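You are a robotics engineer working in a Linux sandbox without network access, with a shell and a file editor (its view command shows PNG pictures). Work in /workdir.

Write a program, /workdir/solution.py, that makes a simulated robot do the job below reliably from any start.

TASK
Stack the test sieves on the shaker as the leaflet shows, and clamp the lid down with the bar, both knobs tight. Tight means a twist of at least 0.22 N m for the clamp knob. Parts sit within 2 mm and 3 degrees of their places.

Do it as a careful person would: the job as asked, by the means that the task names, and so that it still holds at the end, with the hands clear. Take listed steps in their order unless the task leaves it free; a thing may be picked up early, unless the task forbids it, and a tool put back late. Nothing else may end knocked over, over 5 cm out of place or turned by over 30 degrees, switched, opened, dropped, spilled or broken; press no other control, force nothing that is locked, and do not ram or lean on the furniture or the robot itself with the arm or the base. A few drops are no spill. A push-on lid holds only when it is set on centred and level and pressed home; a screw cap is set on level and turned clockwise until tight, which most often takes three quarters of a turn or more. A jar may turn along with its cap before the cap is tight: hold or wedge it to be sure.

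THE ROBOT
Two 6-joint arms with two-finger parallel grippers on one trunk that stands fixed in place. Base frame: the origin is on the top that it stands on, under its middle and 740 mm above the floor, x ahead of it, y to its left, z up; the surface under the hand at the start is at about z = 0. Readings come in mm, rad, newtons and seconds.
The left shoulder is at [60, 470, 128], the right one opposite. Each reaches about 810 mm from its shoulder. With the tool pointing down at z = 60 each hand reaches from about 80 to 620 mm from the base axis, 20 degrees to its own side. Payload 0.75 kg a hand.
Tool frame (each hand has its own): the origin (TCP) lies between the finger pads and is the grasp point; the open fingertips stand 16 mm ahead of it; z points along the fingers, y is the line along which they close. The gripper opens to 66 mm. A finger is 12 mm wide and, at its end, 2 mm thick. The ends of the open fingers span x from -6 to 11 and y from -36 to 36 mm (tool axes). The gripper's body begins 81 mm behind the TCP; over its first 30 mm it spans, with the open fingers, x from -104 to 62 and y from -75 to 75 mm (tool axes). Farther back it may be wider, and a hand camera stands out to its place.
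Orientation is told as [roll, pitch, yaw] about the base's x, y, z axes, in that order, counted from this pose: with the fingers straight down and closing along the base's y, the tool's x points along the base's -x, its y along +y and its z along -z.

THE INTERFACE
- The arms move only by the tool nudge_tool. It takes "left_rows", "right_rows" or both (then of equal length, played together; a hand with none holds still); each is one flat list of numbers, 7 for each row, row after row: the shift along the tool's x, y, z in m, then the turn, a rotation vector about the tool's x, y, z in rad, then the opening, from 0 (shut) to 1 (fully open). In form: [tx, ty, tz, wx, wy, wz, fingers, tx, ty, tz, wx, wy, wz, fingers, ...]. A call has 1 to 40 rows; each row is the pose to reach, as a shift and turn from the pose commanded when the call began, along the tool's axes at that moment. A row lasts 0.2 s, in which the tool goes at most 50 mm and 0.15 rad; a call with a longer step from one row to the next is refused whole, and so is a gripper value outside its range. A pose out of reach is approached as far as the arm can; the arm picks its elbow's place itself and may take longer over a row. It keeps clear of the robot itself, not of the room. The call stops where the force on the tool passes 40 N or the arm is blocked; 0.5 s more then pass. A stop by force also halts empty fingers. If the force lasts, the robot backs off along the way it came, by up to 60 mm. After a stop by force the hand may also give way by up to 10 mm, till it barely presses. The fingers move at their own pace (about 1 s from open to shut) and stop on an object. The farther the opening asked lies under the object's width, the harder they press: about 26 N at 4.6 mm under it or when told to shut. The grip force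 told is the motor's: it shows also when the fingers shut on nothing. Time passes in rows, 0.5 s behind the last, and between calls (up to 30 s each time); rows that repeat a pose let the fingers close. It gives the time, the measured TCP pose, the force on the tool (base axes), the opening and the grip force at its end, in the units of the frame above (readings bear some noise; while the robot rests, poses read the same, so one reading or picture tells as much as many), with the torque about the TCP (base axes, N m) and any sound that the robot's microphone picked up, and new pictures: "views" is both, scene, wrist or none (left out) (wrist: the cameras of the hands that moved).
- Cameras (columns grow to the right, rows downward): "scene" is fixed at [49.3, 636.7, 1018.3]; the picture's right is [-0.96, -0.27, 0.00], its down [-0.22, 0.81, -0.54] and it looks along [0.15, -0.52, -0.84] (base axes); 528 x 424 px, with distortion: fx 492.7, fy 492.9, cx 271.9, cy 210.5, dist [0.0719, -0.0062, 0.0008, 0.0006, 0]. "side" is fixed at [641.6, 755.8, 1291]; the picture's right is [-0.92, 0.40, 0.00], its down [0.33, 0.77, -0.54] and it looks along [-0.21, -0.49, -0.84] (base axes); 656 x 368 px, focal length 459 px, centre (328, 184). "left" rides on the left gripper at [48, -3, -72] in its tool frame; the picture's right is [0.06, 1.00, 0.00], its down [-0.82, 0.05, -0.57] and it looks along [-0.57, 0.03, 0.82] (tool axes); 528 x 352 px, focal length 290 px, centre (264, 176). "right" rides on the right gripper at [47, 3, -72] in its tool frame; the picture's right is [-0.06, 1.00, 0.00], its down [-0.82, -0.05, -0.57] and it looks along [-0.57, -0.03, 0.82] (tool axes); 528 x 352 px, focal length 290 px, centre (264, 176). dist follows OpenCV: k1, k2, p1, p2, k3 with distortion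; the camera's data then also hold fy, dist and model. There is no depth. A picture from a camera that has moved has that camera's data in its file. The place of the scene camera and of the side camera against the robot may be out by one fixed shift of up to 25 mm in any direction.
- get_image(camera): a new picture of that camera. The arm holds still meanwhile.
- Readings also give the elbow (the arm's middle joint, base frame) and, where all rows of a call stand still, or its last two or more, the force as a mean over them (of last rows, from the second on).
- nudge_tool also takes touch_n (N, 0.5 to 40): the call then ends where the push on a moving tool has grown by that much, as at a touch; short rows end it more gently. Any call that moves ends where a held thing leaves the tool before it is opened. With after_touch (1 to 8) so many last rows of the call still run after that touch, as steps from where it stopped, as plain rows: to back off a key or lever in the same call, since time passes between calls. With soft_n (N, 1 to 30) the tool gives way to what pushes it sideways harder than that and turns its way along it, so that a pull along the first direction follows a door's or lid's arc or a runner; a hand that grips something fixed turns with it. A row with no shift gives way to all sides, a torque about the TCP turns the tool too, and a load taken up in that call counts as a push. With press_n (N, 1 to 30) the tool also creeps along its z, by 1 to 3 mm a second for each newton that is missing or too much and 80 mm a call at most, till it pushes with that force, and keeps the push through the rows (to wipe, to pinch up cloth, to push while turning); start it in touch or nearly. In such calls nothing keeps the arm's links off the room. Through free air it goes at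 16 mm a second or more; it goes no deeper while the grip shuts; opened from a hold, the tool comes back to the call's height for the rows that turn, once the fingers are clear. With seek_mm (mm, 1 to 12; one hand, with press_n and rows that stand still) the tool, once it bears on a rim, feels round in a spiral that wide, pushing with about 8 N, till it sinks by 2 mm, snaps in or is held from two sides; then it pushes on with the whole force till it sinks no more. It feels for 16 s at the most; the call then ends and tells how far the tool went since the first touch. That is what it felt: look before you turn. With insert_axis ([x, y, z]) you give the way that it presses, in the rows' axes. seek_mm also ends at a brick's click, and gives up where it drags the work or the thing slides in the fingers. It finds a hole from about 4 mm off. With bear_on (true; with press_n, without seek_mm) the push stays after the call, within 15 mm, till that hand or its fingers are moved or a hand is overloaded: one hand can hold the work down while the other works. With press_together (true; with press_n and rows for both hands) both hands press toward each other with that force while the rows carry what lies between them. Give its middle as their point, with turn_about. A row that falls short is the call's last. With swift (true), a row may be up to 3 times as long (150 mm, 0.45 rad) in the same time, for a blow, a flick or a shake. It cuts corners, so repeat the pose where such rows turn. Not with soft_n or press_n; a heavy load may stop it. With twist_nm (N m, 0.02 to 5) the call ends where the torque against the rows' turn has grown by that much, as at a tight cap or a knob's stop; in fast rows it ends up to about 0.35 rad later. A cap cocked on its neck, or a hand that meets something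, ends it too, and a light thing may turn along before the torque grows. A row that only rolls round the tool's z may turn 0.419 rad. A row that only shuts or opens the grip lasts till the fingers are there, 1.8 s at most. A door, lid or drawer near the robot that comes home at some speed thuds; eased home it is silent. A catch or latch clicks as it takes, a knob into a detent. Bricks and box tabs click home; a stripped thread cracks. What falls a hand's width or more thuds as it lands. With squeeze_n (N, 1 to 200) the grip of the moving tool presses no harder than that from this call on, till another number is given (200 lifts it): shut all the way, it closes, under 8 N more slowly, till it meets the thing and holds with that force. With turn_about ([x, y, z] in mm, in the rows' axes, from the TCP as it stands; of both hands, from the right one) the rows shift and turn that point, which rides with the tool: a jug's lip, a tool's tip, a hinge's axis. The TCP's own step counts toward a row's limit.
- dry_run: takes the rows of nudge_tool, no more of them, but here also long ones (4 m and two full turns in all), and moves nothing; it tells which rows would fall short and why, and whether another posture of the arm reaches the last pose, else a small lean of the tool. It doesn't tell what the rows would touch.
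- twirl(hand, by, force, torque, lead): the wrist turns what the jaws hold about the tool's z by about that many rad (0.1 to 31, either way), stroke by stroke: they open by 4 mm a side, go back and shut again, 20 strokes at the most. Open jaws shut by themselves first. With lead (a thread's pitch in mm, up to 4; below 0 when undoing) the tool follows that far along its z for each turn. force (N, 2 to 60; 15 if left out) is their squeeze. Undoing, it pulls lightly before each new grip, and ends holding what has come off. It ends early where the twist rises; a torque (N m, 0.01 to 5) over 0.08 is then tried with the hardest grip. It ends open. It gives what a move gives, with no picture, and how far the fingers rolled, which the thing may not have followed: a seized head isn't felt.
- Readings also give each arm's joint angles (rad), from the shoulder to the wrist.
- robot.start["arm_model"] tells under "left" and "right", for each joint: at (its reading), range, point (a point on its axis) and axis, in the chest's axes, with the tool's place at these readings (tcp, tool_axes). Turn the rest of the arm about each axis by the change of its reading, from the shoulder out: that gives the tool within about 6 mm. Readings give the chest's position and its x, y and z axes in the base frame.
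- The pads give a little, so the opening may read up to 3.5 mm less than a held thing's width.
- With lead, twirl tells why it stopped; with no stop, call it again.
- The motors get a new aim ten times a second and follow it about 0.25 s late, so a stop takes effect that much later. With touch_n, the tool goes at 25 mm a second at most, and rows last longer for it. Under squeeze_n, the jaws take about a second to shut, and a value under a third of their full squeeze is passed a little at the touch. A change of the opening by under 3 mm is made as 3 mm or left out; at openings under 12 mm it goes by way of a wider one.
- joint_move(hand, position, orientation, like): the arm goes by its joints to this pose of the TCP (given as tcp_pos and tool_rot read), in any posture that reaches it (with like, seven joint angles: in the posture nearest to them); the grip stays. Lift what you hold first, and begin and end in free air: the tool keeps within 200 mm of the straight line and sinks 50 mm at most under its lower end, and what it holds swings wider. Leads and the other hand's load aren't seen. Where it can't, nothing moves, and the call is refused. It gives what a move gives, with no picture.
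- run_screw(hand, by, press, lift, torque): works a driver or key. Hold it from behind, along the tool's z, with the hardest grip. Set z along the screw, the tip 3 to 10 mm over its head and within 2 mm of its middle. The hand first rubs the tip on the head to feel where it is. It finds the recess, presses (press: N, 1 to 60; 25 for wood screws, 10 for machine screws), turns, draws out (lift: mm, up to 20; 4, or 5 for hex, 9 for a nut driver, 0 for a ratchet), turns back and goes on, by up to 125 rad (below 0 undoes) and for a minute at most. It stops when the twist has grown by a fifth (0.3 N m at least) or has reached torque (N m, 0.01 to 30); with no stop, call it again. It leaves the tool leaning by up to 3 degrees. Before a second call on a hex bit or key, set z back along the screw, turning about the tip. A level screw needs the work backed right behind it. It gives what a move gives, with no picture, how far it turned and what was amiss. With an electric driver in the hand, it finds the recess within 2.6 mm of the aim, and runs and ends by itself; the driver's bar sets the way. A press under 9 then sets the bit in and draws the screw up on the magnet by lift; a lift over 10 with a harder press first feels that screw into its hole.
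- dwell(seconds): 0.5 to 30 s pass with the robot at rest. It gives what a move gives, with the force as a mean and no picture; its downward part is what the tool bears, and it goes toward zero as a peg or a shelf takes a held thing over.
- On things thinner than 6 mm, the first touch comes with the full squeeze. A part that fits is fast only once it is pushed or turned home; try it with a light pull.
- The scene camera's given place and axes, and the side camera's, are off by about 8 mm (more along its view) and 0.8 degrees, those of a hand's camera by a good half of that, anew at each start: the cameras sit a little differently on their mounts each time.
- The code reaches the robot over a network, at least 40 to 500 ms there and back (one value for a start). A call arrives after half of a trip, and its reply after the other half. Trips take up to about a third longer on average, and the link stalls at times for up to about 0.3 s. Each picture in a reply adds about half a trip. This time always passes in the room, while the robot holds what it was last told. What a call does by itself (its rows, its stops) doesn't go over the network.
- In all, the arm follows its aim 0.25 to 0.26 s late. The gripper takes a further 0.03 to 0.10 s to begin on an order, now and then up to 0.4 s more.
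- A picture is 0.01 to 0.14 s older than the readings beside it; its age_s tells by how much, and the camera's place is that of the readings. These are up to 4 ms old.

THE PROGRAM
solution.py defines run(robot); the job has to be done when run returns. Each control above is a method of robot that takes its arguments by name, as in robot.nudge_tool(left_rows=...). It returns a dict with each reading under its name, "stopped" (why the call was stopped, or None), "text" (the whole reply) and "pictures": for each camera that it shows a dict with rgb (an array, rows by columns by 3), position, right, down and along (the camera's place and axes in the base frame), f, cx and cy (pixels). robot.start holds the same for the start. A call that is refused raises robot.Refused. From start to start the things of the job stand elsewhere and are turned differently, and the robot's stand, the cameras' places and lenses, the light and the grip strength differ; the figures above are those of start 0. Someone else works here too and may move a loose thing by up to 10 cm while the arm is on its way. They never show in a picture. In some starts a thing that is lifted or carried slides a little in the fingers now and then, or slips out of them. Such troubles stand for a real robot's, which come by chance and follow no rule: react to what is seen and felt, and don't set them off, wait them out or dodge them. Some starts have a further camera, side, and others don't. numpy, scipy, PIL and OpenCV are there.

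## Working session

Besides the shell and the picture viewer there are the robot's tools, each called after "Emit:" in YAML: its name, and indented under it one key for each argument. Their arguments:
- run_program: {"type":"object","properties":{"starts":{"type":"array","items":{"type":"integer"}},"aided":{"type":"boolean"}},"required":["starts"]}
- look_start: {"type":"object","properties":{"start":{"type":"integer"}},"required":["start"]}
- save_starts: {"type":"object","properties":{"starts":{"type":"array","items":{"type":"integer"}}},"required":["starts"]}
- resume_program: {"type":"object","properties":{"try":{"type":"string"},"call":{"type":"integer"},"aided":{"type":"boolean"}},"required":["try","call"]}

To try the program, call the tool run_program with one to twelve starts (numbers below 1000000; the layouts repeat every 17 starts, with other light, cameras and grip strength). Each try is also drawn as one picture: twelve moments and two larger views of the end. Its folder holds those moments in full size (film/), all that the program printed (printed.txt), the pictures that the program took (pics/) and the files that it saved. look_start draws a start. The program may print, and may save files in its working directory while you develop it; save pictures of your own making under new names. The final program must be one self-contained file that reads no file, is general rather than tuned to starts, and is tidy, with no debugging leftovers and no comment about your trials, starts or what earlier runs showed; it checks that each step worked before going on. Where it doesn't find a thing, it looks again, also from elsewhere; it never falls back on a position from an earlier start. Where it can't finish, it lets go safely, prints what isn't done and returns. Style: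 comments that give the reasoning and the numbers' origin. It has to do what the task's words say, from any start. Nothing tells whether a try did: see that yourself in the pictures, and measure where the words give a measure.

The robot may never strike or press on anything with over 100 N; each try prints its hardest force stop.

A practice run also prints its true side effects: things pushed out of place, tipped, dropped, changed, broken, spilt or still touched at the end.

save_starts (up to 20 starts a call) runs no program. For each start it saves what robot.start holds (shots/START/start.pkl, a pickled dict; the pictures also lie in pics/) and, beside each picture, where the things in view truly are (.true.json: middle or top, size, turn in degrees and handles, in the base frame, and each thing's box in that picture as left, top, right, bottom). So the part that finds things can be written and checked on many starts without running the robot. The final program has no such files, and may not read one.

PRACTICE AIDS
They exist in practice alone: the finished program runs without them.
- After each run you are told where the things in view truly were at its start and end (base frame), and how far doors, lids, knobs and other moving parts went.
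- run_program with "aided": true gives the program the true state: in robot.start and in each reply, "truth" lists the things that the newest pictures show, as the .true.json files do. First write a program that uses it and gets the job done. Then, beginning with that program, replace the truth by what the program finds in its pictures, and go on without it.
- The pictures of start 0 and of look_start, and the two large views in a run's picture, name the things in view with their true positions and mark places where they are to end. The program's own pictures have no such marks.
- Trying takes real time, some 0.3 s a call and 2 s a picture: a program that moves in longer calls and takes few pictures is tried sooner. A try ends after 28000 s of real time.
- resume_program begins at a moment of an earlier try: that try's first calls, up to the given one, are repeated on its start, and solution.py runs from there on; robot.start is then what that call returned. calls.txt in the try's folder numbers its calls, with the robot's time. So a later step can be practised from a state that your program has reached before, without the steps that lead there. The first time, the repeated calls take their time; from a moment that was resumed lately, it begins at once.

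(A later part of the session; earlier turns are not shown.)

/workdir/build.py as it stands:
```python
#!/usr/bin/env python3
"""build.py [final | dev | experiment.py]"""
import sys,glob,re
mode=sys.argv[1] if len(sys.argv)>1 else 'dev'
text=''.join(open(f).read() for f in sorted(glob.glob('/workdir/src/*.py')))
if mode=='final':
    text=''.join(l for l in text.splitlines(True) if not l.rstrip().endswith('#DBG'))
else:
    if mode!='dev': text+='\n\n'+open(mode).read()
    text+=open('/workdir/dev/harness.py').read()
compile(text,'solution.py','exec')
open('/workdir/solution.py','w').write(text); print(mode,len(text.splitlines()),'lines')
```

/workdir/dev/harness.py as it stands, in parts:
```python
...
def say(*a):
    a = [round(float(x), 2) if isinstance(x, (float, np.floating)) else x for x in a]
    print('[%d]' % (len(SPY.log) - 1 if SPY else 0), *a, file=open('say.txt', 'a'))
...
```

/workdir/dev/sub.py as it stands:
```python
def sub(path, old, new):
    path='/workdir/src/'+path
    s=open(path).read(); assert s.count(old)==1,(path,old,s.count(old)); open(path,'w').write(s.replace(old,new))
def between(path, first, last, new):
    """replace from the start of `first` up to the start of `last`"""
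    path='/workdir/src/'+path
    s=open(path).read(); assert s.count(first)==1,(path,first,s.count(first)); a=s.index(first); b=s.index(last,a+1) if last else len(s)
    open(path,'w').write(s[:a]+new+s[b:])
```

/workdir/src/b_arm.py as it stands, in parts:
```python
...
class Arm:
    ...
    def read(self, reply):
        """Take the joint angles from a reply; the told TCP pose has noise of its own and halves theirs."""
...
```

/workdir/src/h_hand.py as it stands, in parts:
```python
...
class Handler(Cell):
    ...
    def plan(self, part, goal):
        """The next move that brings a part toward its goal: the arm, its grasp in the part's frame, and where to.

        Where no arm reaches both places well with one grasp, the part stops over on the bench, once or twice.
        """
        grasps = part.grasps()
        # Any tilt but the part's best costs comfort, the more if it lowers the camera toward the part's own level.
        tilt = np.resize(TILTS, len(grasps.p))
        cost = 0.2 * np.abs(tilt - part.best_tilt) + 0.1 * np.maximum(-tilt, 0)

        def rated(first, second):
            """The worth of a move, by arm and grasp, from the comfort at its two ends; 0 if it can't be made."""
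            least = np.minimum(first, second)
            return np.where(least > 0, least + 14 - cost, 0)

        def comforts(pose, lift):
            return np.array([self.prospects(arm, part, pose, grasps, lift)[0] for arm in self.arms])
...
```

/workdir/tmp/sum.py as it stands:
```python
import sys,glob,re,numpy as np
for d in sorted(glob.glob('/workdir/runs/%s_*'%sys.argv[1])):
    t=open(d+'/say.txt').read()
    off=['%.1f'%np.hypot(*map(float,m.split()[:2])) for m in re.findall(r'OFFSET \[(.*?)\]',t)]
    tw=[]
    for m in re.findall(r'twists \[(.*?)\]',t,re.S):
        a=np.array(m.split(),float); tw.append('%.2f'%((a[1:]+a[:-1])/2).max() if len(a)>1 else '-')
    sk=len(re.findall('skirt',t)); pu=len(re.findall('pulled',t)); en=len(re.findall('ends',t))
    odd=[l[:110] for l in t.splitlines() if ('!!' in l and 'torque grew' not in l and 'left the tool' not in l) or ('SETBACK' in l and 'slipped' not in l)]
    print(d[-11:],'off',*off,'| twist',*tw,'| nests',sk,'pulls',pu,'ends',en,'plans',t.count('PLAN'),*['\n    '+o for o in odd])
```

```bash
cd /workdir && cat > tmp/q10.py <<'EOF'
import glob,re,collections
S=collections.defaultdict(list)
for d in sorted(glob.glob('/workdir/runs/03[57]_*')+glob.glob('/workdir/runs/04[34]_*')):
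    t=open(d+'/say.txt').read()
    for blk in t.split('PLAN ')[1:]:
        m=re.match(r'(\w+).*? ([\d.]+) ([\d.]+) (left|right) tilt (-?\d+) to \[(.*?)\]',blk)
        name,z=m.group(1),float(m.group(6).split()[2])
        if z<10: continue
        kind=name if name in('knob','bar','lid') else 'dish'
        blk=blk.split('STROKE')[0]
        n=len(re.findall({'knob':'pulled','bar':' over '}.get(kind,'skirt'),blk)); sb=re.findall('SETBACK (.*)',blk)
        sb=[s for s in sb if 'slipped' not in s and 'not where' not in s]
        if n or sb: S[kind,int(m.group(5))].append('%d%s'%(n,'!'*len(sb)))
for k in sorted(S): print(k,dict(collections.Counter(S[k])))
EOF
python tmp/q10.py
```

```text
('bar', 0) {'2': 13, '1': 1}
('bar', 10) {'2': 3}
('bar', 20) {'2': 6}
('bar', 30) {'2': 2}
('dish', 10) {'1': 4}
('dish', 20) {'1': 146, '2': 6, '1!': 1, '0!': 1}
('dish', 30) {'1': 13}
('knob', -30) {'1': 3, '2!': 1, '1!': 1, '7': 1}
('knob', -10) {'1': 4}
('knob', 0) {'1': 14}
('knob', 10) {'1': 8}
('knob', 20) {'1': 8}
('knob', 30) {'1': 10}
('lid', 0) {'1': 3, '4': 1}
('lid', 10) {'1': 9}
('lid', 20) {'1': 7, '2': 1}
('lid', 30) {'1': 3}
```

```bash
cd /workdir && cat > tmp/ed.py <<'EOF'
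exec(open('/workdir/dev/sub.py').read())
sub('h_hand.py','+ 0.1 * np.maximum(-tilt, 0)','+ 0.16 * np.maximum(-tilt, 0)')
EOF
python tmp/ed.py && ./build.py dev
```

```text
dev 2229 lines
```

Emit:
run_program:
  starts: [76,77,78,79,82,90]

```text
start 76: the program ran to its end; ended at 375 s after 129 calls; force stops 0; side effects: none; picture: runs/045_start76/film.png
truly, at the start (base frame, mm): sieve pan middle [234.0, -182.0, 14.0], turned -1.0 degrees; test sieve middle [68.0, 146.0, 14.0], turned -173.0 degrees; test sieve middle [185.0, -295.0, 14.0], turned -156.0 degrees; test sieve middle [395.0, 206.0, 14.0], turned 3.0 degrees; test sieve middle [110.0, -132.0, 14.0], turned -85.0 degrees; test sieve middle [205.0, 387.0, 14.0], turned -62.0 degrees; test sieve middle [202.0, 153.0, 14.0], turned -4.0 degrees; sieve lid middle [230.0, -415.0, 13.0], turned -10.0 degrees; clamp bar middle [408.0, -216.0, 15.0], turned -95.0 degrees; clamp knob middle [405.0, -57.0, 10.0], turned 40.0 degrees; clamp knob middle [309.0, 239.0, 10.0], turned 85.0 degrees; bar rest middle [417.0, -330.0, 7.0], turned -93.0 degrees; leaflet middle [592.0, -99.0, 133.0], turned -93.0 degrees
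truly, at the end (base frame, mm): sieve pan middle [278.0, -30.0, 56.0], turned 141.0 degrees; test sieve middle [-28.0, 137.0, 14.0], turned -170.0 degrees; test sieve middle [185.0, -295.0, 14.0], turned -156.0 degrees; test sieve middle [395.0, 206.0, 14.0], turned 3.0 degrees; test sieve middle [110.0, -132.0, 14.0], turned -85.0 degrees; test sieve middle [205.0, 387.0, 14.0], turned -62.0 degrees; test sieve middle [202.0, 153.0, 14.0], turned -4.0 degrees; sieve lid middle [230.0, -415.0, 13.0], turned -10.0 degrees; clamp bar middle [408.0, -216.0, 15.0], turned -95.0 degrees; clamp knob middle [405.0, -57.0, 10.0], turned 40.0 degrees; clamp knob middle [309.0, 239.0, 10.0], turned 85.0 degrees; bar rest middle [417.0, -330.0, 7.0], turned -93.0 degrees; sealed pellet jar middle [608.0, -590.0, 63.0], turned -85.0 degrees; sealed pellet jar middle [588.0, -690.0, 63.0], turned -84.0 degrees
the purple sieve is not where it was; trying again
neither arm can bring the purple sieve to its place; trying again
neither arm can bring the purple sieve to its place; trying again
neither arm can bring the purple sieve to its place; trying again
neither arm can bring the purple sieve to its place; trying again
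neither arm can bring the purple sieve to its place; trying again
neither arm can bring the purple sieve to its place; trying again
neither arm can bring the purple sieve to its place; trying again
neither arm can bring the purple sieve to its place; trying again
neither arm can bring the purple sieve to its place; trying again
Stopped: the purple sieve could not be put in its place.  Not done: set the purple sieve on; set the yellow sieve on; set the blue sieve on; set the red sieve on; set the green sieve on; set the orange sieve on; set the lid on; lay the bar over the lid; screw the left knob down; screw the right knob down; make sure that both knobs are tight.

start 77: the program ran to its end; ended at 1713 s after 721 calls; force stops 0; side effects: none; picture: runs/045_start77/film.png
truly, at the start (base frame, mm): sieve pan middle [111.0, -131.0, 14.0], turned 160.0 degrees; test sieve middle [444.0, 339.0, 14.0], turned -88.0 degrees; test sieve middle [249.0, -114.0, 14.0], turned -22.0 degrees; test sieve middle [372.0, 461.0, 14.0], turned 77.0 degrees; test sieve middle [291.0, -238.0, 14.0], turned 160.0 degrees; test sieve middle [224.0, 482.0, 14.0], turned 20.0 degrees; test sieve middle [164.0, 75.0, 14.0], turned 18.0 degrees; sieve lid middle [577.0, -166.0, 13.0], turned 94.0 degrees; clamp bar middle [442.0, -286.0, 14.0], turned 87.0 degrees; clamp knob middle [504.0, 481.0, 10.0], turned -145.0 degrees; clamp knob middle [445.0, 127.0, 10.0], turned 116.0 degrees; bar rest middle [452.0, -168.0, 7.0], turned -96.0 degrees
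truly, at the end (base frame, mm): sieve pan middle [328.0, 120.0, 56.0], turned 34.0 degrees; test sieve middle [328.0, 120.0, 76.0], turned 11.0 degrees; test sieve middle [328.0, 120.0, 96.0], turned 97.0 degrees; test sieve middle [328.0, 119.0, 116.0], turned -103.0 degrees; test sieve middle [327.0, 120.0, 136.0], turned 111.0 degrees; test sieve middle [327.0, 120.0, 156.0], turned 29.0 degrees; test sieve middle [328.0, 120.0, 176.0], turned 87.0 degrees; sieve lid middle [328.0, 120.0, 195.0], turned -86.0 degrees; clamp bar middle [327.0, 120.0, 214.0], turned -90.0 degrees; clamp knob middle [328.0, 198.0, 230.0], turned -36.0 degrees; clamp knob middle [328.0, 42.0, 230.0], turned 156.0 degrees; sealed pellet jar middle [638.0, -540.0, 63.0], turned -84.0 degrees; sealed pellet jar middle [658.0, -440.0, 63.0], turned -85.0 degrees
the pan slipped out of the fingers; trying again
The sieves are stacked and the lid is clamped.

start 78: the program ran to its end; ended at 1733 s after 690 calls; force stops 0; side effects: none; picture: runs/045_start78/film.png
truly, at the start (base frame, mm): sieve pan middle [308.0, -83.0, 14.0], turned 84.0 degrees; test sieve middle [164.0, 41.0, 14.0], turned 145.0 degrees; test sieve middle [89.0, -103.0, 14.0], turned 103.0 degrees; test sieve middle [346.0, 356.0, 14.0], turned -179.0 degrees; test sieve middle [228.0, -219.0, 14.0], turned -83.0 degrees; test sieve middle [331.0, 494.0, 14.0], turned 118.0 degrees; test sieve middle [129.0, 304.0, 14.0], turned 11.0 degrees; sieve lid middle [421.0, -308.0, 13.0], turned 157.0 degrees; clamp bar middle [392.0, -167.0, 15.0], turned -4.0 degrees; clamp knob middle [424.0, 273.0, 10.0], turned 135.0 degrees; clamp knob middle [46.0, 293.0, 10.0], turned 91.0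 degrees; bar rest middle [465.0, -117.0, 7.0], turned -92.0 degrees; leaflet middle [608.0, 65.0, 133.0], turned -91.0 degrees
truly, at the end (base frame, mm): sieve pan middle [328.0, 121.0, 56.0], turned -9.0 degrees; test sieve middle [328.0, 120.0, 76.0], turned -64.0 degrees; test sieve middle [328.0, 120.0, 96.0], turned -6.0 degrees; test sieve middle [328.0, 120.0, 116.0], turned 171.0 degrees; test sieve middle [329.0, 120.0, 136.0], turned -2.0 degrees; test sieve middle [329.0, 119.0, 156.0], turned 120.0 degrees; test sieve middle [328.0, 120.0, 176.0], turned 112.0 degrees; sieve lid middle [328.0, 120.0, 195.0], turned -156.0 degrees; clamp bar middle [329.0, 119.0, 214.0], turned 90.0 degrees; clamp knob middle [328.0, 42.0, 230.0], turned -124.0 degrees; clamp knob middle [328.0, 198.0, 230.0], turned 171.0 degrees; sealed pellet jar middle [638.0, -540.0, 63.0], turned -84.0 degrees; sealed pellet jar middle [658.0, -440.0, 63.0], turned -85.0 degrees
the pan is not where it was; trying again
The sieves are stacked and the lid is clamped.

start 79: the program ran to its end; ended at 1840 s after 658 calls; force stops 0; side effects: none; picture: runs/045_start79/film.png
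truly, at the start (base frame, mm): sieve pan middle [87.0, 139.0, 14.0], turned -158.0 degrees; test sieve middle [160.0, 295.0, 14.0], turned -93.0 degrees; test sieve middle [208.0, -214.0, 14.0], turned -110.0 degrees; test sieve middle [457.0, 518.0, 14.0], turned 122.0 degrees; test sieve middle [222.0, -80.0, 14.0], turned 150.0 degrees; test sieve middle [305.0, 574.0, 14.0], turned -146.0 degrees; test sieve middle [316.0, 319.0, 14.0], turned -80.0 degrees; sieve lid middle [321.0, -214.0, 13.0], turned -85.0 degrees; clamp bar middle [320.0, -337.0, 6.0], turned -24.0 degrees; clamp knob middle [413.0, -4.0, 10.0], turned -143.0 degrees; clamp knob middle [201.0, 409.0, 10.0], turned -128.0 degrees; sealed pellet jar middle [588.0, -540.0, 63.0], turned -84.0 degrees; sealed pellet jar middle [608.0, -440.0, 63.0], turned -85.0 degrees; leaflet middle [611.0, 102.0, 133.0], turned -88.0 degrees
truly, at the end (base frame, mm): sieve pan middle [278.0, 121.0, 56.0], turned -176.0 degrees; test sieve middle [277.0, 120.0, 76.0], turned -43.0 degrees; test sieve middle [278.0, 120.0, 96.0], turned 171.0 degrees; test sieve middle [278.0, 120.0, 116.0], turned 164.0 degrees; test sieve middle [278.0, 120.0, 136.0], turned 40.0 degrees; test sieve middle [278.0, 120.0, 156.0], turned 175.0 degrees; test sieve middle [278.0, 119.0, 176.0], turned -69.0 degrees; sieve lid middle [278.0, 120.0, 195.0], turned 144.0 degrees; clamp bar middle [278.0, 119.0, 214.0], turned -90.0 degrees; clamp knob middle [278.0, 42.0, 230.0], turned -164.0 degrees; clamp knob middle [278.0, 198.0, 230.0], turned -68.0 degrees; sealed pellet jar middle [588.0, -540.0, 63.0], turned -84.0 degrees; sealed pellet jar middle [608.0, -440.0, 63.0], turned -85.0 degrees
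The sieves are stacked and the lid is clamped.

start 82: the program ran to its end; ended at 1734 s after 673 calls; force stops 1, the hardest at 40 N; side effects: none; picture: runs/045_start82/film.png
truly, at the start (base frame, mm): sieve pan middle [379.0, -224.0, 14.0], turned -93.0 degrees; test sieve middle [188.0, 160.0, 14.0], turned 155.0 degrees; test sieve middle [144.0, -145.0, 14.0], turned -122.0 degrees; test sieve middle [422.0, 275.0, 14.0], turned -171.0 degrees; test sieve middle [265.0, -160.0, 14.0], turned -98.0 degrees; test sieve middle [263.0, 447.0, 14.0], turned 162.0 degrees; test sieve middle [291.0, 281.0, 14.0], turned -77.0 degrees; sieve lid middle [223.0, -417.0, 13.0], turned 57.0 degrees; clamp bar middle [512.0, -353.0, 6.0], turned 161.0 degrees; clamp knob middle [510.0, 324.0, 10.0], turned -67.0 degrees; clamp knob middle [97.0, 187.0, 10.0], turned 6.0 degrees; bar rest middle [463.0, -230.0, 7.0], turned -90.0 degrees; leaflet middle [617.0, -35.0, 133.0], turned -92.0 degrees
truly, at the end (base frame, mm): sieve pan middle [328.0, 21.0, 56.0], turned 46.0 degrees; test sieve middle [327.0, 20.0, 76.0], turned -23.0 degrees; test sieve middle [328.0, 20.0, 96.0], turned 68.0 degrees; test sieve middle [328.0, 19.0, 116.0], turned -61.0 degrees; test sieve middle [328.0, 19.0, 136.0], turned -20.0 degrees; test sieve middle [327.0, 20.0, 156.0], turned -128.0 degrees; test sieve middle [328.0, 20.0, 176.0], turned 53.0 degrees; sieve lid middle [328.0, 20.0, 195.0], turned -103.0 degrees; clamp bar middle [327.0, 20.0, 214.0], turned -90.0 degrees; clamp knob middle [328.0, 98.0, 230.0], turned -130.0 degrees; clamp knob middle [328.0, -58.0, 230.0], turned 84.0 degrees; bar rest middle [463.0, -230.0, 7.0], turned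 -90.0 degrees; sealed pellet jar middle [658.0, -540.0, 63.0], turned -85.0 degrees
the bar is not where it was; trying again
The sieves are stacked and the lid is clamped.

start 90: the program ran to its end; ended at 1778 s after 693 calls; force stops 0; side effects: none; picture: runs/045_start90/film.png
truly, at the start (base frame, mm): sieve pan middle [300.0, -192.0, 14.0], turned 175.0 degrees; test sieve middle [516.0, 377.0, 14.0], turned -177.0 degrees; test sieve middle [217.0, -325.0, 14.0], turned -49.0 degrees; test sieve middle [406.0, 437.0, 14.0], turned 100.0 degrees; test sieve middle [178.0, -172.0, 14.0], turned 138.0 degrees; test sieve middle [132.0, 322.0, 14.0], turned -166.0 degrees; test sieve middle [178.0, 5.0, 14.0], turned 59.0 degrees; sieve lid middle [369.0, -381.0, 13.0], turned 50.0 degrees; clamp bar middle [483.0, -35.0, 6.0], turned 102.0 degrees; clamp knob middle [448.0, 266.0, 10.0], turned -166.0 degrees; clamp knob middle [251.0, 406.0, 10.0], turned -25.0 degrees; bar rest middle [463.0, -230.0, 7.0], turned -90.0 degrees; leaflet middle [645.0, -64.0, 133.0], turned -88.0 degrees
truly, at the end (base frame, mm): sieve pan middle [328.0, 20.0, 56.0], turned 16.0 degrees; test sieve middle [328.0, 20.0, 76.0], turned -53.0 degrees; test sieve middle [328.0, 21.0, 96.0], turned 101.0 degrees; test sieve middle [328.0, 21.0, 116.0], turned -141.0 degrees; test sieve middle [328.0, 20.0, 136.0], turned -51.0 degrees; test sieve middle [328.0, 20.0, 156.0], turned 13.0 degrees; test sieve middle [327.0, 21.0, 176.0], turned -20.0 degrees; sieve lid middle [328.0, 21.0, 195.0], turned -130.0 degrees; clamp bar middle [329.0, 21.0, 214.0], turned 90.0 degrees; clamp knob middle [328.0, -58.0, 230.0], turned -142.0 degrees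; clamp knob middle [328.0, 98.0, 230.0], turned 60.0 degrees; bar rest middle [463.0, -230.0, 7.0], turned -90.0 degrees; sealed pellet jar middle [658.0, -540.0, 63.0], turned -85.0 degrees
the purple sieve slipped out of the fingers; trying again
the red sieve is not where it was; trying again
the knob can't be lined up as it is held; trying again
The sieves are stacked and the lid is clamped.
```

```bash
cd /workdir && python tmp/sum.py 045; grep -h "PLAN knob" runs/045_*/say.txt | cut -c1-90
```

```text
045_start76 off | twist | nests 1 pulls 0 ends 0 plans 2 
    [107] SETBACK the purple sieve is not where it was 
    [112] SETBACK neither arm can bring the purple sieve to its place 
    [114] SETBACK neither arm can bring the purple sieve to its place 
    [116] SETBACK neither arm can bring the purple sieve to its place 
    [118] SETBACK neither arm can bring the purple sieve to its place 
    [120] SETBACK neither arm can bring the purple sieve to its place 
    [122] SETBACK neither arm can bring the purple sieve to its place 
    [124] SETBACK neither arm can bring the purple sieve to its place 
    [126] SETBACK neither arm can bring the purple sieve to its place 
    [128] SETBACK neither arm can bring the purple sieve to its place
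045_start77 off 0.7 0.2 | twist 0.49 0.47 0.48 0.53 | nests 8 pulls 2 ends 1 plans 15
045_start78 off 0.4 0.5 | twist 0.43 0.45 0.47 0.51 | nests 10 pulls 2 ends 1 plans 16 
    [95] SETBACK the pan is not where it was
045_start79 off 1.3 1.4 0.5 0.3 | twist 0.48 0.46 0.44 0.54 | nests 8 pulls 2 ends 1 plans 14
045_start82 off 0.3 0.8 | twist 0.47 0.17 0.44 0.56 0.45 | nests 8 pulls 2 ends 1 plans 13 
    [311] SETBACK the bar is not where it was 
    [577]    !! nudge_tool stopped in row 3 (right hand): the force on the tool passed its limit at 40 N (the read
045_start90 off 0.7 0.6 | twist 0.41 0.42 0.42 0.44 | nests 8 pulls 3 ends 1 plans 14 
    [209] SETBACK the red sieve is not where it was 
    [509] SETBACK the knob can't be lined up as it is held
[402] PLAN knob 24.24 24.24 left tilt 0 to [  0.  78. 228.]
[523] PLAN knob 20.17 20.17 left tilt 20 to [  0. -78. 228.]
[413] PLAN knob 10.72 10.72 left tilt 30 to [  0.  78. 228.]
[513] PLAN knob 22.13 22.13 left tilt 10 to [  0. -78. 228.]
[364] PLAN knob 18.11 18.11 left tilt 30 to [  0.  78. 228.]
[489] PLAN knob 18.11 18.11 right tilt 30 to [  0. -78. 228.]
[362] PLAN knob 24.17 24.17 left tilt 0 to [  0.  78. 228.]
[478] PLAN knob 13.31 13.31 left tilt -30 to [  0. -78. 228.]
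[347] PLAN knob 20.18 20.18 left tilt 20 to [  0.  78. 228.]
[490] PLAN knob 13.32 13.32 left tilt -30 to [  0. -78. 228.]
[519] PLAN knob 20.39 20.39 right tilt 10 to [  0. -78. 228.]
```

```bash
cd /workdir; ls; ls runs | tail -20; wc -l src/*.py; cat build.py
```

```text
build.py
dev
mont.py
pics
runs
shots
solution.py
src
start0
tmp
041_start61
042_start62
043_start63
043_start64
043_start66
043_start67
043_start68
043_start69
044_start70
044_start71
044_start72
044_start73
044_start74
044_start75
045_start76
045_start77
045_start78
045_start79
045_start82
045_start90
   119 src/a_geom.py
   259 src/b_arm.py
   228 src/c_view.py
   171 src/d_shaker.py
   163 src/e_room.py
   393 src/f_parts.py
   246 src/g_cell.py
   372 src/h_hand.py
   222 src/i_job.py
  2173 total
#!/usr/bin/env python3
"""build.py [final | dev | experiment.py]"""
import sys,glob,re
mode=sys.argv[1] if len(sys.argv)>1 else 'dev'
text=''.join(open(f).read() for f in sorted(glob.glob('/workdir/src/*.py')))
if mode=='final':
    text=''.join(l for l in text.splitlines(True) if not l.rstrip().endswith('#DBG'))
else:
    if mode!='dev': text+='\n\n'+open(mode).read()
    text+=open('/workdir/dev/harness.py').read()
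compile(text,'solution.py','exec')
open('/workdir/solution.py','w').write(text); print(mode,len(text.splitlines()),'lines')
```

```bash
cd /workdir; cat src/a_geom.py src/b_arm.py
```

```text
"""Stack the test sieves on the shaker, lay the bar over the lid and tighten both knobs.

The motors' readings are some degrees off and the joints are soft, so the work goes by the hand cameras:

1. Each arm sights the empty shaker from several postures and is calibrated on it.  All poses are in its frame.
2. Pictures from above give the loose parts, and a map of what else stands on the bench.
3. Each part is looked at before the grasp, in the fingers, and after it is let go.  What has been moved, has
   slipped or sits cocked is found again and taken anew.  What no arm can bring in one go stops over on the bench.
4. The stack is drawn upright by the lid, the bar is laid on, and the knobs are run down and tightened by feel.

Lengths are in mm and angles in rad unless they say otherwise.
"""

from functools import cached_property, partial
from itertools import islice

import cv2
import numpy as np
from scipy.optimize import least_squares
from scipy.sparse.csgraph import dijkstra
from scipy.spatial.transform import Rotation

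# ---------------------------------------------------------------- poses

UP = np.array([0.0, 0.0, 1.0])
FINGERS_DOWN = np.diag([-1.0, 1.0, -1.0])  # the tool's axes at roll = pitch = yaw = 0


class Failure(Exception):
    """A step did not work; the text says which."""


class Setback(Failure):
    """A failure after which it is worth beginning the step anew."""


def turn(axis, angle):
    """Rotation matrices about x (0), y (1) or z (2), for one angle or an array of them."""
    angle = np.asarray(angle, float)
    i, j = (axis + 1) % 3, (axis + 2) % 3
    m = np.zeros(angle.shape + (3, 3))
    m[..., axis, axis] = 1.0
    m[..., i, i] = m[..., j, j] = np.cos(angle)
    m[..., j, i] = np.sin(angle)
    m[..., i, j] = -np.sin(angle)
    return m


def from_rotvec(w):
    return Rotation.from_rotvec(w).as_matrix()


def to_rotvec(m):
    return Rotation.from_matrix(m).as_rotvec()


def unit(v):
    return v / (np.linalg.norm(v, axis=-1, keepdims=True) + 1e-12)


def bell(offsets, width):
    """A bell curve over the level part of offsets (n, 3), 1 at its top."""
    return np.exp(-0.5 * (offsets[:, :2] ** 2).sum(1) / width ** 2)


class Pose:
    """A place p (mm) and axes R (columns), or an array of such."""

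    def __init__(self, p=(0, 0, 0), R=np.eye(3)):
        p, R = np.asarray(p, float), np.asarray(R, float)
        shape = np.broadcast_shapes(p.shape[:-1], R.shape[:-2])
        self.p, self.R = np.broadcast_to(p, shape + (3,)), np.broadcast_to(R, shape + (3, 3))

    def __matmul__(self, other):
        return Pose(self.p + np.einsum("...ij,...j->...i", self.R, other.p), self.R @ other.R)

    def __getitem__(self, index):
        return Pose(self.p[index], self.R[index])

    def __call__(self, points):
        """Points (n, 3) of this frame, in the outer one."""
        return self.p[..., None, :] + points @ np.swapaxes(self.R, -1, -2)

    def inverse(self):
        back = np.swapaxes(self.R, -1, -2)
        return Pose(-np.einsum("...ij,...j->...i", back, self.p), back)

    def shifted(self, by):
        return Pose(self.p + by, self.R)

    def moved(self, twist):
        """Shifted by twist[:3] and turned in place by twist[3:], both in outer axes."""
        return Pose(self.p + twist[:3], from_rotvec(twist[3:]) @ self.R)

    def minus(self, other):
        """The twist that takes other to this pose."""
        return np.concatenate([self.p - other.p, to_rotvec(self.R @ np.swapaxes(other.R, -1, -2))], -1)

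    def lean(self):
        """Degrees between its z and the vertical."""
        return np.degrees(np.arccos(min(1.0, abs(self.R[2, 2]))))

    def yaw(self):
        return np.arctan2(self.R[1, 0], self.R[0, 0])


def joined(arrays):
    """One array of poses from several."""
    return Pose(np.vstack([poses.p for poses in arrays]), np.vstack([poses.R for poses in arrays]))


def yawed(angle):
    return Pose(R=turn(2, angle))


def hand_axes(yaw, pitch=0.0, roll=0.0):
    """Axes of a hand that points down; a negative pitch swings the fingers the way its camera looks."""
    return turn(2, yaw) @ turn(1, pitch) @ turn(0, roll) @ FINGERS_DOWN


# ---------------------------------------------------------------- the arms

FULL_OPENING = 66.0
JOINTS = [0, 1, 3, 4, 5, 6]  # the third of the seven told angles is always 0
PITCHES = [1, 2, 4]  # of the six that are left
WAIST_LIMIT, ELBOW_LIMIT = 1.33, 2.58  # beyond these the controller holds the arm off the robot's body
HOME = np.array([0.0, -0.335, 1.585, 0.0, 1.9, 0.0])  # straight ahead of its shoulder, the TCP 326 mm up
# Fitted to aims and readings, each joint's degrees, and its degrees more per metre of overhang.
DROOP = np.radians([[0, 0.23, -0.19, 0, 0, 0], [0, -3.35, -0.6, 0, 0, 0]])  # aim minus reading, friction apart
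DEAD_BAND = np.radians([[0.14, 0.24, 0.42, 0.12, 0.16, 0.13], [0, 1.8, 0, 0, 0, 0]])  # friction, to either side
ROW_MM, ROW_RAD = 30.0, 0.11  # top pace: leaves room under a row's limits for the dead-band jumps

# An arm's calibration: joint zeros (6), the hand camera's error (6), the base's pose in the
# shaker's frame (6), and the give of shoulder, elbow and wrist per metre of overhang (3).
ZERO, MOUNT, BASE, GIVE = slice(0, 6), slice(6, 12), slice(12, 18), slice(18, 21)
# Spread of each before any picture, after the robot's description.  The waist's zero is the
# same thing as a turn of the base, and the base's x, y and yaw are wholly open.
CALIBRATION_SPREAD = np.array([1e-4, 0.015, 0.015, 0.08, 0.03, 0.08, 4, 4, 4, 0.007, 0.007, 0.007,
                               300, 300, 1.5, 0.003, 0.003, 0.5, 0.01, 0.01, 0.01])


class Chain:
    """Nominal kinematics of one arm, sized from robot.start["arm_model"]."""

    def __init__(self, start, name):
        model = start["arm_model"][name]
        points, axes = np.array(model["point"]), np.array(model["axis"])
        self.sign = np.sign(axes[0, 2])  # the left arm's waist and roll joints count the other way
        self.shoulder = points[1] + start["chest position"]
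        self.upper = np.linalg.norm(points[3] - points[1])
        self.fore = np.linalg.norm(points[5] - points[3])
        self.hand = np.linalg.norm(model["tcp"] - points[5])
        reach = points[3] - points[1]
        waist = self.sign * model["at"][0]
        # The upper arm is cranked: at a reading of 0 it already leans forward by this much.
        self.crank = np.arctan2(reach[0] * np.cos(waist) + reach[1] * np.sin(waist), reach[2]) - model["at"][1]
        self.low, self.high = np.array(model["range"])[JOINTS].T
        self.high[[0, 2]] = WAIST_LIMIT, ELBOW_LIMIT

    def links(self, q):
        """Elbow, wrist and tool pose for joint angles (..., 6)."""
        s = self.sign
        R = turn(2, s * q[..., 0]) @ turn(1, q[..., 1] + self.crank)
        elbow = self.shoulder + self.upper * R[..., 2]
        R = R @ turn(1, q[..., 2] - self.crank)
        wrist = elbow + self.fore * R[..., 2]
        R = R @ turn(2, s * q[..., 3]) @ turn(1, q[..., 4])
        return elbow, wrist, Pose(wrist + self.hand * R[..., 2], R @ turn(2, s * q[..., 5]))

    def forward(self, q):
        return self.links(q)[2]

    def inverse(self, pose):
        """Elbow-up joint angles for a pose or an array of them; NaN where it is too far."""
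        s = self.sign
        w = pose.p - self.hand * pose.R[..., 2] - self.shoulder
        waist, out = np.arctan2(w[..., 1], w[..., 0]), np.hypot(w[..., 0], w[..., 1])
        cos = (out ** 2 + w[..., 2] ** 2 - self.upper ** 2 - self.fore ** 2) / (2 * self.upper * self.fore)
        bend = np.arccos(np.where(np.abs(cos) < 1, cos, np.nan))
        lean = np.arctan2(out, w[..., 2]) - np.arctan2(self.fore * np.sin(bend), self.upper + self.fore * np.cos(bend))
        m = np.swapaxes(turn(2, waist) @ turn(1, lean + bend), -1, -2) @ pose.R
        return np.stack([s * waist, lean - self.crank, bend + self.crank, s * np.arctan2(m[..., 1, 2], m[..., 0, 2]),
                         np.arccos(np.clip(m[..., 2, 2], -1, 1)), s * np.arctan2(m[..., 2, 1], -m[..., 2, 0])], -1)

    def jacobian(self, q):
        return self.forward(q + 1e-5 * np.eye(6)).minus(self.forward(q)).T / 1e-5

    def overhang(self, q):
        """How far (m) the tool stands out from each joint that bears weight: shoulder, elbow and wrist."""
        pitch = np.cumsum(q[..., PITCHES], -1) + [self.crank, 0, 0]
        return np.cumsum((np.sin(pitch) * [0.3, 0.3, 0.12])[..., ::-1], -1)[..., ::-1] @ np.eye(6)[PITCHES]

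    def slack(self, q):
        """How far (rad) the nearest joint is from its end, a straight elbow counting as one."""
        ends = np.minimum(q - self.low, self.high - q).min(-1)
        return np.nan_to_num(np.minimum(ends, (q[..., 2] - self.crank) / 3), nan=-1.0)


class Arm:
    """One arm: where it truly is, given its calibration, and how to get it somewhere exactly.

    Joint angles q are always the motors'; poses are true ones, in the shaker's frame.
    """

    def __init__(self, robot, name):
        self.robot, self.name = robot, name
        self.chain = Chain(robot.start, name)
        self.calibration = np.zeros(21)
        self.sightings = []  # pictures of the shaker that the calibration rests on
        self.bench_colour = BENCH_GREEN  # as this hand's camera shows it
        self.read(robot.start)
        self.mount = self.told_pose(robot.start).inverse() @ told_camera(robot.start["pictures"][name])
        self.opening = FULL_OPENING
        self.bias = np.zeros(6)  # added to the aims, for what the joints have lately missed
        self.aim = self.aim_for(self.q)  # the joint angles that stand commanded
        self.shunned = []  # postures that it lately failed to get to, or to work from
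        self.held, self.hold = None, None  # the Part in the fingers, and its pose in the tool's frame

    # -- where it is

    def told_pose(self, reply):
        return Pose(reply[self.name + "_tcp_pos"], hand_axes(*reply[self.name + "_tool_rot"][::-1]))

    def read(self, reply):
        """Take the joint angles from a reply; the told TCP pose has noise of its own and halves theirs."""
        q = np.array(reply[self.name + "_joint angles"])[JOINTS]
        weight = np.array([5.0] * 3 + [1300.0] * 3)  # 0.2 mm and 0.75 mrad of noise
        system = np.vstack([self.chain.jacobian(q) * weight[:, None], 1400 * np.eye(6)])
        gap = self.told_pose(reply).minus(self.chain.forward(q)) * weight
        self.q = q + np.linalg.lstsq(system, np.r_[gap, np.zeros(6)], rcond=None)[0]
        self.width = reply[self.name + "_width"]
        self.reply = reply

    def joint_error(self, q, calibration):
        """True minus read joint angles."""
        return calibration[ZERO] + calibration[GIVE] @ np.eye(6)[PITCHES] * self.chain.overhang(q)

    def base(self, calibration=None):
        return Pose().moved((self.calibration if calibration is None else calibration)[BASE])

    def pose_at(self, q, calibration=None):
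        calibration = self.calibration if calibration is None else calibration
        return self.base(calibration) @ self.chain.forward(q + self.joint_error(q, calibration))

    def camera_in_hand(self, calibration=None):
        return self.mount.moved((self.calibration if calibration is None else calibration)[MOUNT])

    def angles_for(self, pose):
        true = self.chain.inverse(self.base().inverse() @ pose)
        return true - self.joint_error(true - self.calibration[ZERO], self.calibration)

    @property
    def pose(self):
        return self.pose_at(self.q)

    @property
    def shoulder(self):
        return self.base()(self.chain.shoulder[None])[0]

    # -- moving

    def send(self, aims, **options):
        """Command the joint aims one after the other.  Returns why they were cut short, or None."""
        aims = np.vstack([self.aim, aims])
        poses = self.chain.forward(aims)
        steps = poses[1:].minus(poses[:-1])
        # A row may go 50 mm and 0.15 rad: split what is longer.
        pieces = 1 + np.maximum(np.linalg.norm(steps[:, :3], axis=1) / 42, np.linalg.norm(steps[:, 3:], axis=1) / 0.135)
        aims = np.vstack([np.linspace(a, b, int(n) + 1)[1:] for a, b, n in zip(aims, aims[1:], pieces)])
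        while len(aims):
            poses = self.chain.forward(self.aim).inverse() @ self.chain.forward(aims)
            turns = Rotation.from_matrix(poses.R)
            # A call's turns must stay under half a circle, or they would run the other way round.
            count = min(40, int(np.argmax(np.r_[turns.magnitude() > 2.8, True])))
            rows = np.c_[poses.p / 1000, turns.as_rotvec(), np.full(len(aims), self.opening / FULL_OPENING)]
            try:
                reply = self.robot.nudge_tool(**{self.name + "_rows": rows[:count].ravel().tolist()}, **options)
            except self.robot.Refused as refusal:
                return "refused: %s" % refusal
            self.read(reply)
            self.aim, aims = aims[count - 1], aims[count:]
            trouble = reply["stopped"] or next((reply[key] for key in reply if "out of reach" in key), None)
            if trouble:  # after a stop, the controller aims at where the arm is, give or take 2 degrees
                self.aim, self.bias = self.q.copy(), np.zeros(6)
            if self.held and not self.opening and ("left the tool" in str(trouble) or not self.grips(self.held)):
                part, self.held = self.held, None
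                part.lose(self.pose @ self.hold, askew=True)
                raise Setback("the %s slipped out of the fingers" % part.name)
            if trouble:
                return trouble
        return None

    def grips(self, part):
        """Whether the shut fingers stand as far apart as the part is thick, give or take what the pads yield."""
        return max(0.7, part.thickness - 6) < self.width < part.thickness + 4

    def aim_for(self, q, way=0):
        """What has to be commanded for the joints to get to q, each moving this way (-1 to 1)."""
        weights = np.array([np.ones(6), self.chain.overhang(q)])
        return q + self.bias + (weights * (DROOP + way * DEAD_BAND)).sum(0)

    def follow(self, path, rest=2, learn=True, **options):
        """Run through the joint angles of path, each joint aimed one dead band ahead of its motion.

        With learn, the way is through free air, so that what is missed at its end is droop or friction.
        """
        if np.isnan(path).any():
            return "out of reach"
        aims, last, way, idle = [], self.q, np.zeros(6), np.zeros(6)
        for q in [*path] + [path[-1]] * (rest + 1):
            # Kept aimed ahead for long, a joint would creep on; aimed at the middle of its band, it stands.
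            idle = (idle + 1) * (np.abs(q - last) < np.radians(0.005))
            way = np.clip(way + (q - last) / np.radians(0.2), -1, 1) * (idle <= rest)
            aims.append(self.aim_for(q, way))
            last = q
        trouble = self.send(np.array(aims), **options)
        if learn and not trouble:
            self.bias += 0.4 * np.clip(last - self.q, -0.02, 0.02)
            # Rows are relative, so a bias that lasts means that something else stands commanded than was thought.
            self.aim, self.bias = self.aim - 0.25 * self.bias, 0.75 * self.bias
        return trouble

    def eased(self, angles_along, pace):
        """Joint angles, one set a row, along a curve over 0..1: gentle at both ends, at most pace mm a row."""
        poses = self.chain.forward(angles_along(np.linspace(0, 1, 13)))
        steps = poses[1:].minus(poses[:-1])
        rows = 12 * max(np.linalg.norm(steps[:, :3], axis=1).max() / pace,
                        np.linalg.norm(steps[:, 3:], axis=1).max() / ROW_RAD)
        speed = np.ones(int(np.ceil(rows)) + 2)
        speed[0] = speed[-1] = 0.35
        speed[1] = speed[-2] = 0.7
        return angles_along(np.cumsum(speed) / speed.sum())

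    def swing(self, q, pace=ROW_MM):
        """Go to the joint angles q, all joints in step."""
        first = self.q
        return self.follow(self.eased(lambda t: first + t[:, None] * (q - first), pace))

    def slide(self, pose, pace=10.0, **options):
        """Go to the pose in a straight line."""
        first = self.pose
        twist = pose.minus(first)

        def along(t):
            q = self.angles_for(Pose(first.p + t[:, None] * twist[:3], from_rotvec(t[:, None] * twist[3:]) @ first.R))
            # A stretched arm may start just outside what the model reaches: go by the joints there.
            return np.where(np.isnan(q), self.q + t[:, None] * (self.angles_for(pose) - self.q), q)

        if self.chain.slack(self.angles_for(pose)) <= 0:
            return "out of reach"
        return self.follow(self.eased(along, pace), **options)

    def settle(self, pose, within=0.5, tries=6, pace=10.0):
        """Slide to the pose and correct until it is met.  True if it is.

        Height gets three times the tolerance: it is the coarsest axis, and contact ends a descent anyway.
        """
        for _ in range(tries):
            if self.slide(pose, pace):
                return False
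            miss = self.pose.minus(pose)
            if max(np.hypot(*miss[:2]), abs(miss[2]) / 3, 50 * np.linalg.norm(miss[3:])) < within:
                return True
        return False

    def grip(self, opening, **options):
        """Set the fingers' opening (mm); a row that does only that lasts until they are there."""
        self.opening = opening
        return self.send(np.array([self.aim] * 3), **options)

    def look(self):
        return View(self, self.robot.get_image(camera=self.name)["pictures"][self.name])


def told_camera(picture):
    axes = np.array([picture["right"], picture["down"], picture["along"]]).T
    return Pose(picture["position"], Rotation.from_matrix(axes).as_matrix())
```

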